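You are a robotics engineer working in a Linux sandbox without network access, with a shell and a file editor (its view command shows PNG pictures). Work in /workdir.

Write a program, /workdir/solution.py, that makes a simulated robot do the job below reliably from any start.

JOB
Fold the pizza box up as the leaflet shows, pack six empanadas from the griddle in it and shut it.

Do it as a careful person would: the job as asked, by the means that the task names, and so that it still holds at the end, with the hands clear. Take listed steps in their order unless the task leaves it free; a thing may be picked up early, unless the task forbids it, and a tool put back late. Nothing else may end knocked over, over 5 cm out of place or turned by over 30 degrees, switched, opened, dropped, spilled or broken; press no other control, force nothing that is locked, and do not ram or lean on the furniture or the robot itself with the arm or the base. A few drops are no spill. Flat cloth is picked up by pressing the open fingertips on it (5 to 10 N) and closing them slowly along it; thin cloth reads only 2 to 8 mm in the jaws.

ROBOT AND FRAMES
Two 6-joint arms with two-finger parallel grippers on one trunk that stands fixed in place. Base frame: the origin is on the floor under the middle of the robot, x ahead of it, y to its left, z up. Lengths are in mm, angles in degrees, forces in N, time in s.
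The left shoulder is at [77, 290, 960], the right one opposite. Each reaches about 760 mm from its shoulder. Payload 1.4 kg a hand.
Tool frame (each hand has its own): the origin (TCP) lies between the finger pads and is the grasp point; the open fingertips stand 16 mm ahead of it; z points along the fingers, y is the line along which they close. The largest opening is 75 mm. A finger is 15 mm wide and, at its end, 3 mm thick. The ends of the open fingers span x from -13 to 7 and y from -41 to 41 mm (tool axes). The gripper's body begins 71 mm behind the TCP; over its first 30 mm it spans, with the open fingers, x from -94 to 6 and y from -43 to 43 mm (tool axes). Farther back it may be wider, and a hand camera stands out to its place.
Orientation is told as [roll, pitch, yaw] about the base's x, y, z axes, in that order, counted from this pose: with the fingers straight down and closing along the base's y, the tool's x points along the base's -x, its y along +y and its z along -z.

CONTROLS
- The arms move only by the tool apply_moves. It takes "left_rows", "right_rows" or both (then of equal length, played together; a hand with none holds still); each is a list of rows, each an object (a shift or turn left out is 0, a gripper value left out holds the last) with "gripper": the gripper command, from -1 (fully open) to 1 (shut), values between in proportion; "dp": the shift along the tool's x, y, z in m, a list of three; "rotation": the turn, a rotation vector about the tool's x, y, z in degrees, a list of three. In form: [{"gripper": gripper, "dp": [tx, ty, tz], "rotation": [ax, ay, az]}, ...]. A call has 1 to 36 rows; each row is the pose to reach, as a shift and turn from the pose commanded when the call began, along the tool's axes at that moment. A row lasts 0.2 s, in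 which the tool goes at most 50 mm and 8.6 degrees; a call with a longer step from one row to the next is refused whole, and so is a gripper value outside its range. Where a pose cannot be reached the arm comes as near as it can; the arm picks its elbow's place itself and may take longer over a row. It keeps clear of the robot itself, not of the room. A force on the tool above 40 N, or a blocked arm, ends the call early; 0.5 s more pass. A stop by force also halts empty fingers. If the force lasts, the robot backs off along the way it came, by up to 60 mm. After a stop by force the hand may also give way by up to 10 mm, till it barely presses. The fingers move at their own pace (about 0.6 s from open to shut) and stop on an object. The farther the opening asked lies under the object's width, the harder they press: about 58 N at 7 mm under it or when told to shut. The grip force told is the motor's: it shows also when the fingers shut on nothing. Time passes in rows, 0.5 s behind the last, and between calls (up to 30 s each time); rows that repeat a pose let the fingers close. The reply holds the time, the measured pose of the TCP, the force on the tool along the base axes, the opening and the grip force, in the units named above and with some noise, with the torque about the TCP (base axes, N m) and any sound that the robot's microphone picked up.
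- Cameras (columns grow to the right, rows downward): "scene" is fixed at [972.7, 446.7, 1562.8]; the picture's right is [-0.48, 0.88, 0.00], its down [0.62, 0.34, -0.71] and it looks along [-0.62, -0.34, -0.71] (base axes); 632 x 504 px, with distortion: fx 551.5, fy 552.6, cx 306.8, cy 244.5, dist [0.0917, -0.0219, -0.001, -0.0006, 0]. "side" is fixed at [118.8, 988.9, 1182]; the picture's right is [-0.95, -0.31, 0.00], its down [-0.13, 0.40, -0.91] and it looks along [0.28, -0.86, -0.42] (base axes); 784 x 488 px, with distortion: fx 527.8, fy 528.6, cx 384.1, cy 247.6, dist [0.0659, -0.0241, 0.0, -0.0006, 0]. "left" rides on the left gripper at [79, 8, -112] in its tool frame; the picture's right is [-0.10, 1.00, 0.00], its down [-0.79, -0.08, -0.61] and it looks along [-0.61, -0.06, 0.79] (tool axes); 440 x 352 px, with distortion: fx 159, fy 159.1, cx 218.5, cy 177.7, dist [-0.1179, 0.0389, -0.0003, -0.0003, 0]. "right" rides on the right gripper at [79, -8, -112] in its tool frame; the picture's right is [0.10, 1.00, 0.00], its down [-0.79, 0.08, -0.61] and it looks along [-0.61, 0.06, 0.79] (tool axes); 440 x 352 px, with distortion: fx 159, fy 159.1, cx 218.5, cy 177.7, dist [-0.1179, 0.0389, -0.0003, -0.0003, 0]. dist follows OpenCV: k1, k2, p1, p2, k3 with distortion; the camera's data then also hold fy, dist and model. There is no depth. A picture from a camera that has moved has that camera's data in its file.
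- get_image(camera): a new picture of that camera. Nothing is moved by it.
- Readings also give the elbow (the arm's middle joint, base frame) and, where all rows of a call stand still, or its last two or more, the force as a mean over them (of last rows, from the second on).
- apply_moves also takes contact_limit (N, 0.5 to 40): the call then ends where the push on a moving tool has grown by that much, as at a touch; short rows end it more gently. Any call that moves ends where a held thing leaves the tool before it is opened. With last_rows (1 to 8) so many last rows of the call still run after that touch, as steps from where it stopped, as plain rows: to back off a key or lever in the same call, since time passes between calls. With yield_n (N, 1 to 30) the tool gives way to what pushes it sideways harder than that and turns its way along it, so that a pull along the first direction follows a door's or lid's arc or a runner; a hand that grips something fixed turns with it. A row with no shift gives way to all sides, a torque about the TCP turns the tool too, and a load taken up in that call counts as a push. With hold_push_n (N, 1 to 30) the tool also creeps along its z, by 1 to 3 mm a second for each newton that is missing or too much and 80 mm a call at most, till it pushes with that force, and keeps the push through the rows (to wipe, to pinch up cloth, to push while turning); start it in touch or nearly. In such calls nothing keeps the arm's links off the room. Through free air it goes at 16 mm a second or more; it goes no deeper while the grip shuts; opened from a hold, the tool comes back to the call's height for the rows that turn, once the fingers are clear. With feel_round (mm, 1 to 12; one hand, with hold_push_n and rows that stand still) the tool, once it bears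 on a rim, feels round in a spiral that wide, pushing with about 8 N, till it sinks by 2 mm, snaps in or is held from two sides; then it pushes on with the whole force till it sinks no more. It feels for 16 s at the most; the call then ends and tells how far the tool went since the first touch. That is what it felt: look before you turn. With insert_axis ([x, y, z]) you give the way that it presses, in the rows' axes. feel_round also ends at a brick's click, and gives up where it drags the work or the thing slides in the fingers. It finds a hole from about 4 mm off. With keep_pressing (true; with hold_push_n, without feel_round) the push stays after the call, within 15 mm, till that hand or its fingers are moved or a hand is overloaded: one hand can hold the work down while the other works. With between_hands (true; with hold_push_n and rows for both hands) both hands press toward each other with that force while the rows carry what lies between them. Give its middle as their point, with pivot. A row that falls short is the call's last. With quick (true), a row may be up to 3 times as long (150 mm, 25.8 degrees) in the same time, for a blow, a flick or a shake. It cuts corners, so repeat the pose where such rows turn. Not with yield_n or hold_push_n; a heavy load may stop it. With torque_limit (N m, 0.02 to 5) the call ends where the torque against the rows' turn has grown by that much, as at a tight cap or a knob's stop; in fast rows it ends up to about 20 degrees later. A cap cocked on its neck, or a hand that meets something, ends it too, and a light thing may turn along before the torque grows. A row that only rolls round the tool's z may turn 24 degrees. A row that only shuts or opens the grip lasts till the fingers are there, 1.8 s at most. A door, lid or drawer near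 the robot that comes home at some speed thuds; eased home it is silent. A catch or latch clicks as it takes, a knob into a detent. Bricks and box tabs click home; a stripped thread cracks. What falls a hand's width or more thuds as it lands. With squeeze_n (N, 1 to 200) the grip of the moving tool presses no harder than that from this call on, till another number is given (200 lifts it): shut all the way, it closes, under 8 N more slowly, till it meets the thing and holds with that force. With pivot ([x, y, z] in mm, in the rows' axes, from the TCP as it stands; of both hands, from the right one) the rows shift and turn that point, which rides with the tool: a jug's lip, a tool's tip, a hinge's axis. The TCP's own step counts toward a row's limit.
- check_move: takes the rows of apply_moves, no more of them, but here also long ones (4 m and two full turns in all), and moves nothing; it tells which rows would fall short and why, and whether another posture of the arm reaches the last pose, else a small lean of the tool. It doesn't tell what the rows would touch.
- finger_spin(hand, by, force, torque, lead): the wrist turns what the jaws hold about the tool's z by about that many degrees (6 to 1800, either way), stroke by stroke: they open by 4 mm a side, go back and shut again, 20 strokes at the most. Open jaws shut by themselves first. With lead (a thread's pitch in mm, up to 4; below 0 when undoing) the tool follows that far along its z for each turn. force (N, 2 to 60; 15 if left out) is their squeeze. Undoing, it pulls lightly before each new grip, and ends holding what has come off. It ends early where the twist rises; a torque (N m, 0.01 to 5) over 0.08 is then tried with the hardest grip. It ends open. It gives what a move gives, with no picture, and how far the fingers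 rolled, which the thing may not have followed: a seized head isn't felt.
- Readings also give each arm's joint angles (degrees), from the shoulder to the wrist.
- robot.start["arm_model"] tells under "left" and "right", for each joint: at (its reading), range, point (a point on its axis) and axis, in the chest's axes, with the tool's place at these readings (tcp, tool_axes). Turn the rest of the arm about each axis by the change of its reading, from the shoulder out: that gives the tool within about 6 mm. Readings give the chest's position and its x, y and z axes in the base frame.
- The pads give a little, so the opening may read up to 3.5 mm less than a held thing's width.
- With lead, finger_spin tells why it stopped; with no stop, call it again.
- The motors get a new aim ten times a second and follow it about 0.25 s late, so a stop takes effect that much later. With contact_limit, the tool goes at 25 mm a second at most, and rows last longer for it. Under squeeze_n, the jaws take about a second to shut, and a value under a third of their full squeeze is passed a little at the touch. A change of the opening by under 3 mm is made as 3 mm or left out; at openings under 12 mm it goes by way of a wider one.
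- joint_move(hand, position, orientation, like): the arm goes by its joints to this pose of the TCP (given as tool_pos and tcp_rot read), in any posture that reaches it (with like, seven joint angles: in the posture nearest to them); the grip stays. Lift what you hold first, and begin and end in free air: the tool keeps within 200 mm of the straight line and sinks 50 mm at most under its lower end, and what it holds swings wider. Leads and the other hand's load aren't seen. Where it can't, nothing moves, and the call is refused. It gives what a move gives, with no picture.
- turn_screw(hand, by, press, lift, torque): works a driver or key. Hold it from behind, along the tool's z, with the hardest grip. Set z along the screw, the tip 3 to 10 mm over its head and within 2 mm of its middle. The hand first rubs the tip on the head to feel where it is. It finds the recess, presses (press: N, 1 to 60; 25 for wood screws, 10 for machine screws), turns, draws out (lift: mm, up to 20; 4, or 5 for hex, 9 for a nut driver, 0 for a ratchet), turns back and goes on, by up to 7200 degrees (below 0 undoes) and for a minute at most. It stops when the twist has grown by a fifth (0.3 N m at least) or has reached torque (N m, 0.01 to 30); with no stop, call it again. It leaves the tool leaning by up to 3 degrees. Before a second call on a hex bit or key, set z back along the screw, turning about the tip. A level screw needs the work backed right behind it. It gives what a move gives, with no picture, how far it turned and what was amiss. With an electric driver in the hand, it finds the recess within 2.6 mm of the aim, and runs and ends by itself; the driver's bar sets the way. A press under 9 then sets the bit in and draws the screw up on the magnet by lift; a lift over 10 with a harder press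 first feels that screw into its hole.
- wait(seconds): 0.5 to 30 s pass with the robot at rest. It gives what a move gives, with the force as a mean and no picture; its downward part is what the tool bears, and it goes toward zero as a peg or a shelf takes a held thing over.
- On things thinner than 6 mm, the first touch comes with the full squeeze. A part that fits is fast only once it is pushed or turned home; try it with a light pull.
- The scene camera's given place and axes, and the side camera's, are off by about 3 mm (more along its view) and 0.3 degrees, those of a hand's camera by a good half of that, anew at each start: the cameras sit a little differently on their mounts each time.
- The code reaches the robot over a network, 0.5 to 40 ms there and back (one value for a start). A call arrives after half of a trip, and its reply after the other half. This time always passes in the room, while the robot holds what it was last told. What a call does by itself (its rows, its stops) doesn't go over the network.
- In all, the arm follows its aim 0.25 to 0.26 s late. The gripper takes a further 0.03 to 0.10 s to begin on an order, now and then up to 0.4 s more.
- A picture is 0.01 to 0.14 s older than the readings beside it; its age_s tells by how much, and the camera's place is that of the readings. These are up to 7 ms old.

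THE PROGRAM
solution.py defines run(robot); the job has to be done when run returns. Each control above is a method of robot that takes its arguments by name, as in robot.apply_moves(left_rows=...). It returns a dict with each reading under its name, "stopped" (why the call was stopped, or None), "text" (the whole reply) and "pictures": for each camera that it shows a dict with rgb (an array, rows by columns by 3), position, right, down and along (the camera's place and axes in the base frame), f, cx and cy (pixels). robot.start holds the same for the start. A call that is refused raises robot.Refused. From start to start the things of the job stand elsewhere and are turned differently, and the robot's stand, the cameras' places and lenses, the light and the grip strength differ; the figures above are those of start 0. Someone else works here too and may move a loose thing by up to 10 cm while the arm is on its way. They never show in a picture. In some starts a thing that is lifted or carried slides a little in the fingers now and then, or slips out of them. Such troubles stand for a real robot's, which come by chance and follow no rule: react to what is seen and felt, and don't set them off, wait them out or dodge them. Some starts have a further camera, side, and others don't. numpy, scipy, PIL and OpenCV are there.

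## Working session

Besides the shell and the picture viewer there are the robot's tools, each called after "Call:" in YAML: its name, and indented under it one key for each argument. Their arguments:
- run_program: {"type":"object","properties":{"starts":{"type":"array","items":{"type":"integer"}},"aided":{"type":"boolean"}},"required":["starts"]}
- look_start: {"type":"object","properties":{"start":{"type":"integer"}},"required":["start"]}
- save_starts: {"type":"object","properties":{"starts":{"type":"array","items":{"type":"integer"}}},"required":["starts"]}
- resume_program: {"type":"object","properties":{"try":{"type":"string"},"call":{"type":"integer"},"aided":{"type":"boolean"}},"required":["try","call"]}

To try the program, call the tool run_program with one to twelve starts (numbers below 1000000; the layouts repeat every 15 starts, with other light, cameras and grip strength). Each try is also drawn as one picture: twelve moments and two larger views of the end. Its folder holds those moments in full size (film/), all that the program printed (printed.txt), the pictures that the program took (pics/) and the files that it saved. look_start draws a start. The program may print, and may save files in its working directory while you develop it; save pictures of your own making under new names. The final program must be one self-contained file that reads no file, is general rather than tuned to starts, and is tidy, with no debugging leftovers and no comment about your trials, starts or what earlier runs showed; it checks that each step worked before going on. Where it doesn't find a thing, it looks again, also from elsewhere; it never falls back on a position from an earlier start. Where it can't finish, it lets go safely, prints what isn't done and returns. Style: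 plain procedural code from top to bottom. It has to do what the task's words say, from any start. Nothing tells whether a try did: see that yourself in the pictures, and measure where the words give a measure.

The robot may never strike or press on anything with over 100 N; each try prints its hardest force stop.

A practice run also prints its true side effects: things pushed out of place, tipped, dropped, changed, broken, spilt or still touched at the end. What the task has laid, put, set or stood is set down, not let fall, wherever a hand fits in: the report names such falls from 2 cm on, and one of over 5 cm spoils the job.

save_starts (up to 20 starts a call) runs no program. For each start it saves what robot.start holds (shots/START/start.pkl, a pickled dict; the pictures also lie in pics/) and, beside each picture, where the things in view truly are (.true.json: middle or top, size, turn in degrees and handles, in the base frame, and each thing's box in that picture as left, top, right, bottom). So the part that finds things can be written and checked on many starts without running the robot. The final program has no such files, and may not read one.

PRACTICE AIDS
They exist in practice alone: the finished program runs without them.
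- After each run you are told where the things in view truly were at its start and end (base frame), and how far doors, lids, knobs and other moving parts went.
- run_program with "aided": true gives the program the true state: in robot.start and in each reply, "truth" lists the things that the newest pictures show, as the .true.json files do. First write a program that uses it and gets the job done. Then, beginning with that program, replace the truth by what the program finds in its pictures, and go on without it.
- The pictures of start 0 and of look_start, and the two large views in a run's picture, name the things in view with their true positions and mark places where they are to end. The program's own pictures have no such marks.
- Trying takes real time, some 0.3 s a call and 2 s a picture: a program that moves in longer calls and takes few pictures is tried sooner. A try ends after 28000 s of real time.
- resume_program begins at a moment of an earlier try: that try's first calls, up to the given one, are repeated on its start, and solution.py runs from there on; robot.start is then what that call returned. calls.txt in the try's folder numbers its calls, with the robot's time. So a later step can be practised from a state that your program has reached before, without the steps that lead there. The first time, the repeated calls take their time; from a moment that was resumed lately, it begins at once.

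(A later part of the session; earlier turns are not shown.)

```bash
cd /workdir; wc -l src/*.py dev/w.py; cat solution.py
```

```text
  200 src/a_model.py
  333 src/b_sight.py
  141 src/c_motion.py
  140 src/d_survey.py
  250 src/e_flaps.py
  203 src/f_front.py
   10 src/g_wings.py
  177 src/h_pack.py
  147 src/i_lid.py
   25 src/z_run.py
   83 dev/w.py
 1709 total
import sys; sys.path.insert(0,'/workdir/dev')
from w import *
def run(robot): steps(robot,'find_blank survey fold_sides to_work_place fold_ears fold_front fold_lid_flaps pack shut_lid'.split())
```

```bash
cd /workdir; cat src/a_model.py src/c_motion.py
```

```text
"""Fold a flat pizza box, pack six empanadas from the griddle in it and shut it.

Lengths are in mm, angles in degrees, forces in N. The box frame has its origin on the table under
the middle of the box's base, u toward its right side, v toward its lid and z up.
"""
import re

import cv2
import numpy as np
from scipy.spatial.transform import Rotation

S = {}  # the robot, its last reply, the hands' aims and all that has been estimated


class Trouble(Exception):
    """A move or a step did not go as planned."""


# ---------------------------------------------------------------- geometry

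UP = np.array([0., 0., 1.])
DOWN = -UP
FINGERS_DOWN = np.diag([-1., 1., -1.])


def sin(a):
    return np.sin(np.radians(a))


def cos(a):
    return np.cos(np.radians(a))


def atan(y, x):
    return np.degrees(np.arctan2(y, x))


def vec(*a):
    return np.array(a, float)


def unit(a):
    return a / np.maximum(np.linalg.norm(a, axis=-1, keepdims=True), 1e-9)


def rx(a):
    return np.array([[1, 0, 0], [0, cos(a), -sin(a)], [0, sin(a), cos(a)]])


def ry(a):
    return np.array([[cos(a), 0, sin(a)], [0, 1, 0], [-sin(a), 0, cos(a)]])


def rz(a):
    return np.array([[cos(a), -sin(a), 0], [sin(a), cos(a), 0], [0, 0, 1]])


def turned(rotvec):
    return Rotation.from_rotvec(rotvec, degrees=True).as_matrix()


def turn_of(R):
    return Rotation.from_matrix(R).as_rotvec(degrees=True)


def ori(heading=0, roll=0, pitch=0):
    """Tool axes: fingers down, pitched in the pads' plane, rolled across it, then headed."""
    return rz(heading) @ rx(roll) @ ry(pitch) @ FINGERS_DOWN


# ---------------------------------------------------------------- the arms

HANDS = ('left', 'right')
SIGN = {'left': -1, 'right': 1}
SHOULDER = {'left': vec(60, 300, 960), 'right': vec(60, -300, 960)}
UPPER_ARM, FOREARM, WRIST_TO_TCP = 264, 252.2, vec(44, 0, 166.3)
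LOW, HIGH = vec(-148, -88, 25, -88, 2, -118), vec(173, 118, 175, 88, 178, 118)
SPRING = np.radians(vec(80, 80, 80, 10, 10, 10))  # N m a degree
MOST_LAG = 11  # a joint that lags much more counts as blocked
TIP = 16       # from the TCP to the fingertips


def links(hand, q):
    """The TCP, the tool's axes, and a point and the axis of each joint."""
    m = SIGN[hand]
    A = rz(m * q[0])
    shoulder = SHOULDER[hand] + 20 * A[:, 0]
    elbow = shoulder + UPPER_ARM * (A @ ry(q[1]))[:, 2]
    wrist = elbow + FOREARM * (A @ ry(q[1] + q[2] - 13.75))[:, 2]
    B = A @ ry(q[1] + q[2] + q[3])
    knuckle = wrist + 74 * B[:, 2]
    R = B @ rx(m * (q[4] - 90)) @ rz(m * q[5])
    points = np.array([SHOULDER[hand], shoulder, elbow, wrist, knuckle, knuckle])
    axes = np.array([m * UP, A[:, 1], A[:, 1], A[:, 1], m * B[:, 0], m * R[:, 2]])
    return knuckle + R @ WRIST_TO_TCP, R, points, axes


def forward(hand, q):
    return links(hand, q)[:2]


def inverse(hand, p, R):
    m = SIGN[hand]
    d = p - R @ WRIST_TO_TCP - SHOULDER[hand]
    azimuth = atan(d[1], d[0])
    L = rz(-azimuth) @ R
    side = -np.degrees(np.arcsin(np.clip(L[1, 2], -1, 1)))
    dip = atan(L[0, 2], L[2, 2]) % 360
    rest = (ry(dip) @ rx(side)).T @ L
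    r, z = np.hypot(d[0], d[1]) - 20 - 74 * sin(dip), d[2] - 74 * cos(dip)
    bend = (r * r + z * z - UPPER_ARM ** 2 - FOREARM ** 2) / (2 * UPPER_ARM * FOREARM)
    bend = np.degrees(np.arccos(np.clip(bend, -1, 1)))
    lift = atan(r, z) - atan(FOREARM * sin(bend), UPPER_ARM + FOREARM * cos(bend))
    return vec(m * azimuth, lift, bend + 13.75, dip - lift - bend - 13.75, 90 + m * side,
               m * atan(rest[1, 0], rest[0, 0]))


def room(q):
    """Degrees left to the nearest joint limit."""
    return min((q - LOW).min(), (HIGH - q).min())


def lag_for(hand, q, force, torque):
    """How far the soft joints must be driven past q to bear on something like this."""
    p, _, points, axes = links(hand, q)
    return (np.cross(axes, (p - points) / 1000) @ force + axes @ torque) / SPRING


# ---------------------------------------------------------------- the box

def rectangle(u0, u1, v0, v1):
    return [(u0, v0), (u1, v0), (u1, v1), (u0, v1)]


def mirrored(outline, su, sv=1):
    return [(su * u, sv * v) for u, v in outline]


HALF, WALL, LID_LENGTH, CARD = 101.5, 52.5, 192, 3
EAR = [(104.5, 98.2), (151.5, 98.2), (151.5, 138), (141.5, 158.5), (104.5, 158.5)]
WING = [(97.1, 157), (113.6, 166.6), (125, 178), (133, 190), (141, 207), (141, 324), (97.1, 342)]
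SIDE = rectangle(HALF, 153.3, -98.2, 98.2)
PANELS = {  # parent, a point and the axis of the crease, outline in the flat blank
    'base': (None, (0, 0), (1, 0), rectangle(-HALF, HALF, -HALF, HALF)),
    'left side': ('base', (-HALF, 0), (0, 1), mirrored(SIDE, -1)),
    'right side': ('base', (HALF, 0), (0, -1), SIDE),
    'left front ear': ('left side', (-128, -98.2), (-1, 0), mirrored(EAR, -1, -1)),
    'right front ear': ('right side', (128, -98.2), (-1, 0), mirrored(EAR, 1, -1)),
    'left back ear': ('left side', (-128, 98.2), (1, 0), mirrored(EAR, -1)),
    'right back ear': ('right side', (128, 98.2), (1, 0), EAR),
    'front wall': ('base', (0, -HALF), (-1, 0), rectangle(-102.7, 102.7, -152.7, -HALF)),
    'wall top': ('front wall', (0, -152.7), (-1, 0), rectangle(-99.5, 99.5, -159.3, -152.7)),
    'inner wall': ('wall top', (0, -159.3), (-1, 0),
                   [(-96.5, -209.5), (96.5, -209.5), (99, -159.3), (-99, -159.3)]),
    'back wall': ('base', (0, HALF), (1, 0), rectangle(-HALF, HALF, HALF, 154)),
    'lid': ('back wall', (0, 154), (1, 0), rectangle(-97.1, 97.1, 154, 346)),
    'left lid wing': ('lid', (-97.1, 250), (0, 1), mirrored(WING, -1)),
    'right lid wing': ('lid', (97.1, 250), (0, -1), WING),
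    'lid flap': ('lid', (0, 346), (1, 0), [(-93, 346), (93, 346), (81, 390.3), (-81, 390.3)]),
}
NAMES = list(PANELS)
CREASES = NAMES[1:]


def carried_by(name):
    """This panel and all that hang on it."""
    return [name] + [n for child in CREASES if PANELS[child][0] == name for n in carried_by(child)]


def crease_along(name, a, b):
    """The crease of this panel, or of a child of it, on which the line a-b lies."""
    for crease in CREASES:
        parent, point, axis, _ = PANELS[crease]
        normal = vec(-axis[1], axis[0])
        if name in (crease, parent) and max(abs((a - point) @ normal), abs((b - point) @ normal)) < .5:
            return crease
    return None


def slab_and_rim(name):
    """A panel's bounding planes, which of them are white, and points on the rims of its faces."""
    corners = np.array(PANELS[name][3], float)
    planes, white, rim = [[0, 0, 1, CARD / 2], [0, 0, -1, CARD / 2]], [True, True], []
    for a, b in zip(corners, np.roll(corners, -1, 0)):
        length, t = np.linalg.norm(b - a), unit(b - a)
        n = vec(t[1], -t[0]) * np.sign(vec(t[1], -t[0]) @ (a - corners.mean(0)))
        crease = crease_along(name, a, b)
        planes.append([*n, 0, n @ a])
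        white.append(crease is not None)
        for s in np.linspace(4, length - 4, int(length / 6.5)) if length > 12 else ():
            p = a + s * t
            if not (p[1] < -209 and 36 < abs(p[0]) < 76):  # the tabs stand out here
                rim += [[*p, z, *t, 0, NAMES.index(name), NAMES.index(crease or 'base')]
                        for z in (CARD / 2, -CARD / 2)]
    return np.array(planes), np.array(white), np.array(rim)


SLABS = {name: slab_and_rim(name) for name in NAMES}
RIM = np.vstack([SLABS[name][2] for name in NAMES])


# ---------------------------------------------------------------- moving

def at(tip, R, w=None, finger=0, ask=None, push=(0, 0, 0), other=(0, 0, 0)):
    """A waypoint in the box frame: this finger's tip (0: the middle) at opening w, bearing on what
    it touches with push, and the other finger with other. ask is the opening ordered, if not w."""
    return dict(tip=np.array(tip, float), R=R, w=w, finger=finger, ask=w if ask is None else ask,
                push=np.array(push, float), other=np.array(other, float))


def landing(way):
    """Waypoints that come down slowly onto this one, so that the touch is no blow."""
    return [dict(way, tip=way['tip'] + height * UP, push=0 * UP, other=0 * UP) for height in (15, 8, 4, 1, -2)] + [way]


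def joints_for(hand, way):
    """The joint readings at a waypoint, and the lag that makes its forces."""
    c, B = box_frame()
    R = B @ way['R']
    near, far = (R @ [0, s * way['finger'] * (way['w'] or 0) / 2, TIP] for s in (1, -1))
    q = inverse(hand, *reading_for(hand, c + B @ way['tip'] - near, R))
    push, other = B @ way['push'], B @ way['other']
    return q, lag_for(hand, q, push + other, (np.cross(near, push) + np.cross(far, other)) / 1000)


def reaches(hand, *ways, spare=2):
    return all(room(joints_for(hand, way)[0]) > spare for way in ways)


def aim_at(hand, way, extra):
    q, lag = joints_for(hand, way)
    if room(q) < -4:
        raise Trouble('out of reach of the %s arm' % hand)
    lag = lag + extra
    lag *= min(1, MOST_LAG / max(abs(lag).max(), 1e-6))
    return (*forward(hand, np.clip(q + lag, LOW, HIGH)), way['ask'])


def in_steps(start, aims, step, turn):
    rows, (p0, R0) = [], start
    for p, R, ask in aims:
        swing = turn_of(R0.T @ R)
        n = int(max(1, np.ceil(np.linalg.norm(p - p0) / step), np.ceil(np.linalg.norm(swing) / turn)))
        rows += [(p0 + (p - p0) * i / n, R0 @ turned(swing * i / n), ask) for i in range(1, n + 1)]
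        p0, R0 = p, R
    return rows


def row_from(start, p, R, ask):
    row = dict(dp=(start[1].T @ (p - start[0]) / 1000).tolist(), rotation=turn_of(start[1].T @ R).tolist())
    if ask is not None:
        row['gripper'] = float(np.clip(1 - ask / 37.5, -1, 1))
    return row


def call(control, **arguments):
    """Use a control of the robot. Returns why it stopped early, if it did."""
    try:
        reply = S['reply'] = getattr(S['robot'], control)(**arguments)
    except S['robot'].Refused as refusal:
        return 'refused: %s' % refusal
    S['clicks'] += sum(line.count('click') for line in reply['text'].split('\n') if 'heard' in line)
    return reply['stopped'] or ('a move fell short' if 'out of reach' in reply['text'] else None)


def take_aim(hand, p, R):
    """A stop leaves it unknown where a loaded hand is aimed, so give it its aim outright."""
    angles = Rotation.from_matrix(R @ FINGERS_DOWN).as_euler('xyz', degrees=True)
    for _ in range(3):
        if not call('joint_move', hand=hand, position=p.tolist(), orientation=angles.tolist(),
                    like=S['reply'][hand + '_joint angles']):
            S['aim'][hand] = p, R
            return
    S['aim'][hand] = read_pose(hand)


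def play(aims, step=30, turn=7, carry_on=lambda: True, **options):
    """Drive the hands through their aims. Card that slips from the pads stops a call: carry on."""
    paths = {hand: in_steps(S['aim'][hand], aims[hand], step, turn) for hand in aims}
    count, done, slips = max(map(len, paths.values())), 0, 0
    paths = {hand: path + path[-1:] * (count - len(path)) for hand, path in paths.items()}
    while done < count:
        rows = {hand + '_rows': [row_from(S['aim'][hand], *row) for row in path[done:done + 36]]
                for hand, path in paths.items()}
        stopped = call('apply_moves', **rows, **options)
        if not stopped:
            done = min(count, done + 36)
            S['aim'].update({hand: path[done - 1][:2] for hand, path in paths.items()})
        elif 'left the tool' in stopped and carry_on() and slips < 8:
            row = re.search(r'row (\d+)', stopped)
            slips, done = slips + 1, min(count, done + (int(row.group(1)) if row else 36)) - 1
            for hand in sorted(HANDS, key=paths.__contains__):
                take_aim(hand, *(paths[hand][done][:2] if hand in paths else S['aim'][hand]))
        else:
            S['aim'].update({hand: read_pose(hand) for hand in HANDS})
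            raise Trouble(stopped)


def move(hand, *ways, **options):
    play({hand: [aim_at(hand, way, 0) for way in ways]}, **options)


def press_on(hand, way, gain=.5, **options):
    """Move against a load of unknown size, adding the lag that earlier such moves have left."""
    play({hand: [aim_at(hand, way, S['lag'])]}, **options)
    behind = joints_for(hand, way)[0] - inverse(hand, *read_pose(hand))
    S['lag'] = np.clip(S['lag'] + gain * behind, -MOST_LAG, MOST_LAG)
    return tip_of(hand, way['finger']) - way['tip']


def dwell(seconds):
    call('wait', seconds=seconds)


def travel(hand, way, **options):
    """Go straight through free air, turning the hand the way round that its joints allow."""
    p0, R0 = S['aim'][hand]
    p1, R1, ask = aim_at(hand, way, 0)
    q0, q1, aims = inverse(hand, p0, R0), inverse(hand, p1, R1), []
    n = int(max(1, np.ceil(np.linalg.norm(p1 - p0) / 40), np.ceil(abs(q1 - q0).max() / 6.5)))
    for s in np.arange(1, n + 1) / n:
        q = inverse(hand, p0 + (p1 - p0) * s, forward(hand, q0 + (q1 - q0) * s)[1])
        aims.append((*forward(hand, np.clip(q, LOW, HIGH)), ask))
    play({hand: aims + aims[-1:]}, step=48, turn=8.4, **options)


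def in_room(p, R, w=None, **more):
    """A waypoint given in the base frame."""
    return at(to_box(np.array(p, float)), box_frame()[1].T @ R, w, **more)


def leaning(hand, tip, lean, heading):
    """Tool axes in the box frame, the fingers leaning away from the shoulder to reach farther."""
    d = np.array(tip, float) - to_box(SHOULDER[hand])
    away = atan(d[1], d[0])
    return rz(away) @ ry(-lean) @ rz(heading - away) @ FINGERS_DOWN


def park(hand):
    travel(hand, in_room((270, -SIGN[hand] * 450, S['x'][2] + 230), ori(0, 0, -10), 75))
```

```bash
cd /workdir; cat src/f_front.py
```

```text
# ---------------------------------------------------------------- the ears

FINGERS = np.array([[x, y * np.interp(s, [0, 16, 71], [3, 7, 22]) * (1 if x > 0 else .6), -s]
                    for s in np.linspace(0, 66, 23) for y in (-1, 1)
                    for x in (6, np.interp(s, [0, 16, 44, 66], [-6, -20, -50, -94]))])


def hold(hand, u, v, lean, heading, force, w=0):
    """Press the card onto the table at this spot. Returns the way that lets go again."""
    R = leaning(hand, (u, v, 3), lean, heading)
    P = vec(u, v, 3 + 6 * abs(R[2, 0]) + (w / 2 + 1) * abs(R[2, 1]))
    travel(hand, at((u, v, 95), R, w), squeeze_n=200)
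    move(hand, *landing(at(P - 2 * UP, R, w)), *[at(P - 2 * UP, R, w, push=share * force * DOWN) for share in (.25, .6, 1)])
    return [at(P, R, w), at((u, v, 95), R, w)]


def sweep_ear(hand, side, end, R, top):
    """Push an ear round with the shut fingers, from outside the box to far inside."""
    wall, fold = (angle(SIDE_NAME[side] + part) for part in (' side', EAR_NAME[end]))
    up, inward, along = vec(side * cos(wall), 0, sin(wall)), vec(-side * sin(wall), 0, cos(wall)), vec(0, end, 0)

    def behind(t, gap, force=0):
        ear, outer = cos(t) * along + sin(t) * inward, sin(t) * along - cos(t) * inward
        away, P = unit(outer * [1, 1, 0]), 22 * up + np.interp(t, [40, 110], [46, 38]) * ear
        for s in range(-25, 70):
            high, far, out = np.array([up, ear, outer]) @ (P + s * away + FINGERS @ R.T).T
            if not ((high > 0) & (high < 51) & (far > 0) & (far < 61) & (out < 1.5)).any():
                break
        return at(vec(side * HALF, end * 98.2, 1.5) + P + (s + gap) * away, R, 0, push=-force * outer)

    start, last = behind(fold, 12), behind(65, 8)
    travel(hand, at(start['tip'] + 70 * UP, R, 0), squeeze_n=200)
    move(hand, start)
    move(hand, *[behind(t, np.interp(t, [50, 100], [-7, 0]), 2) for t in np.linspace(fold, top, 18)])
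    dwell(3)
    move(hand, *[behind(t, 2) for t in (120, 100, 80)], last, at(last['tip'] + 70 * UP, R, 0))


def fold_ear(hand, side, end, R, top, enough, holding):
    """Fold one ear in while the other hand holds the box down."""
    name, holder, release = SIDE_NAME[side] + EAR_NAME[end], HANDS[hand == 'left'], None
    views = [view_of((side * 88, end * 112, 45), R, 0)]
    for attempt in range(8):
        look(hand, views, {name: (0, 120)}, 14)
        if angle(name) >= enough - 2 * attempt:
            if release:
                move(holder, *release, step=20)
            return
        try:
            release = release or hold(holder, *holding)
            sweep_ear(hand, side, end, R, min(175, top + 6 * attempt))
        except Trouble:
            back_off()
            release = None
    raise Trouble('the %s does not stay in' % name)


SIDE_NAME, EAR_NAME = {1: 'right', -1: 'left'}, {1: ' back ear', -1: ' front ear'}


def to_work_place():
    zone = [(135, v) for v in range(-160, 161, 40)] + [(u, -235) for u in (-30, 0, 30)]
    bring_to(best_place(vec(394, 207, 6), vec(10, 12, 3), zone), (7, 10, 2.5))
    travel('left', at((0, 260, 150), ori(), 0))
    calibrate('right', views_from_front())


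def fold_ears():
    travel('right', at((-20, -220, 110), ori(30, 0, -10), 0))
    fold_ear('left', 1, 1, leaning('left', (100, 135, 30), 14, 0), 168, 89, (0, -140, 28, 45, 20))
    fold_ear('left', -1, 1, ori(75), 158, 89, (0, -140, 28, 45, 20))
    travel('right', at((-60, -210, 100), leaning('right', (-60, -185, 3), 25, 90), 0))
    fold_ear('left', 1, -1, leaning('left', (100, -135, 30), 24, -70), 148, 84, (-66, -188, 25, 90, 14))
    travel('left', at((10, 80, 130), ori(), 75))
    fold_ear('right', -1, -1, leaning('right', (-100, -130, 30), 10, -30), 148, 84, (10, 55, 12, 0, 20, 75))


# ---------------------------------------------------------------- the front wall

WORK_U = -30  # where along the front wall the right hand works


def front(inward, z, u=WORK_U):
    return vec(u, inward - HALF, z)


def facing(roll):
    return ori(0, roll, -33)


def toward(fold):
    """The direction in which a front panel at this fold is pushed on."""
    return vec(0, sin(fold), cos(fold))


def on_inner_wall(wall, over, r=36):
    """A point on the inner wall's outer face, with the front wall at wall and the rest bent by over."""
    top, inner = wall + min(over, 90), wall + over
    return front(-51.2 * cos(wall) - 6.6 * cos(top) - r * cos(inner) - 3.5 * sin(inner),
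                 1.5 + 51.2 * sin(wall) + 6.6 * sin(top) + r * sin(inner) - 3.5 * cos(inner))


def nudge_left_side():
    """Push the left side in, so that it stands as upright as its crease lets it."""
    f = SIDES[-1]
    R = rolled(f, 0)
    travel('left', at(spot(f, 30, 90), R, 0))
    move('left', at(spot(f, 30, 35), R, 0), at(on_flap(f, 102, 36) + 3 * f['out'], R, 0, push=-2 * f['out']),
         at(spot(f, 30, 35), R, 0), at(spot(f, 30, 100), R, 0), step=10)


def crease_front():
    """The right hand holds the front wall down while the left tips the box up by its right side.
    The left hand keeps that side afterwards, and with it the box."""
    travel('right', at((-20, -200, 110), ori(30, 0, -20), 0))
    travel('left', at((0, 100, 120), ori(-45), 0))
    look('left', [at((0, 150, 115), ori(-90), 0)], reach=14)
    release = hold('right', -10, -127, 36, 50, 16)
    nudge_left_side()
    travel('left', at((0, 90, 125), ori(-30), 30))
    P, R, hinge = vec(HALF, 72, 20), ry(-1) @ ori(-90), vec(0, -HALF, 1.5)
    travel('left', at(P + 75 * UP, R, 50), squeeze_n=25)
    move('left', at(P, R, 50), *[at(P, R, 3, ask=0)] * 5)
    ways = [at(hinge + rx(t) @ (P - hinge), ry(-t / 6) @ rx(.8 * t) @ R, 3, ask=0, push=min(3, t / 4) * UP)
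            for t in np.linspace(0, 30, 9)]
    move('left', *ways)
    dwell(4)
    ways = [dict(way, push=0 * UP) for way in ways]
    move('left', *ways[:2:-1])
    move('right', *release, step=20)
    move('left', *ways[2::-1], at(P, R, 3, ask=0, push=20 * DOWN), squeeze_n=200)
    return [at(P, R, 3, ask=0), *[at(P, R, 40)] * 3, at(P + 90 * UP, R, 40)]


def roll_front():
    """Get under the front, stand it up and bend its upper part level over the ears."""
    fold, R, low = max(8, angle('front wall')), facing(45), 6

    def under(t):
        return front(-108 * cos(t) + 7.7, max(low, 108 * sin(t) - 12.7))

    travel('right', at(front(-128, 70), R, 0), squeeze_n=60)
    move('right', at(front(-128, low + 2), R, 0), at(under(fold), R, 0), step=12)
    move('right', *[at(under(t), R, 0, push=toward(t) * min(3, (t - fold) / 4)) for t in np.linspace(fold, 45, 6)], step=8)
    S['lag'] = np.zeros(6)
    for wall, over, roll, w, force in ((58, 10, 45, 0, 3), (72, 10, 45, 0, 3), (88, 12, 45, 15, 3.5), (90, 30, 45, 30, 5),
                                       (90, 50, 42, 42, 5.5), (90, 70, 36, 48, 5.5), (90, 90, 30, 48, 5.5)):
        press_on('right', at(on_inner_wall(wall, over), facing(roll), w, 1, push=force * toward(wall + over)), step=8)


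def lock_front():
    """With one finger outside the front wall, the other takes the inner wall down and against it."""
    ways = []
    for over, roll, down, inward, r in ((100, 15, 7, 2, 38), (110, 0, 8, 4, 42), (122, -3, 10, 5, 43), (135, -3, 12, 5, 44)):
        P = on_inner_wall(90, over, r)
        ways.append(at(P, facing(roll), (P[1] + HALF + 2) / cos(roll), 1, push=down * DOWN, other=(0, inward, 0)))
    move('right', *ways[:2], step=6, turn=4)
    move('right', *ways[2:], step=6)
    for down in (13, 17, 21, 24):
        move('right', at(front(29, 6), facing(-3), 32, 1, push=down * DOWN, other=(0, 5, 0)), step=6)
        if tip_of('right', 1)[2] < 10:
            break
    move('right', at(front(29, 6), facing(-3), 32, 1, push=3 * DOWN, other=(0, 5, 0)),
         *[at(front(8, 6), facing(0), 10, 1, 0, other=(0, 3, 0))] * 6, squeeze_n=200, step=8)
    if opening('right') > 12:
        raise Trouble('the inner wall did not go down')


def seat_tabs():
    """The left hand presses on the wall's top while the right one eases its pinch, so that the tabs go home."""
    R, A, clicks = facing(0), rx(-8) @ ry(5) @ ori(70), S['clicks']
    travel('left', at((70, 0, 130), A, 0), squeeze_n=200)
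    for inward in (6, 10, 2, 13):
        P = front(inward, 56, 84)
        travel('left', at(P + 40 * UP, A, 0))
        move('left', *landing(at(P, A, 0, push=4 * DOWN)))
        P = vec(*tip_of('left')[:2], 55)
        move('left', *[at(P, A, 0, push=force * DOWN) for force in (9, 14, 19, 24, 24)])
        if tip_of('left')[2] > 45:
            for _ in range(3):
                move('right', *[at(front(3.3, 8), R, 24)] * 5)
                if S['clicks'] >= clicks + 2:
                    move('left', at(P, A, 0), at(P + 30 * UP, A, 0), at((70, 20, 130), A, 0), step=25)
                    move('right', at(front(3.3, 100), R, 30), step=15)
                    return
                move('right', *[at(front(3.3, 8), R, 8, ask=0)] * 5)
        move('left', at(tip_of('left'), A, 0), at(P + 40 * UP, A, 0), step=15)
    raise Trouble('the tabs did not click home')


def fold_front():
    release = crease_front()
    look('right', [at(front(-70, 105), facing(20), 0)], {'front wall': (8, 20)}, 10)
    roll_front()
    lock_front()
    move('left', *release)
    seat_tabs()
    S['locked'] = carried_by('front wall') + ['left front ear', 'right front ear', 'left side', 'right side']
    believe([CREASE[name] for name in S['locked']], 90, 1)
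    park('right')
    look('left', OVER_TRAY)
```

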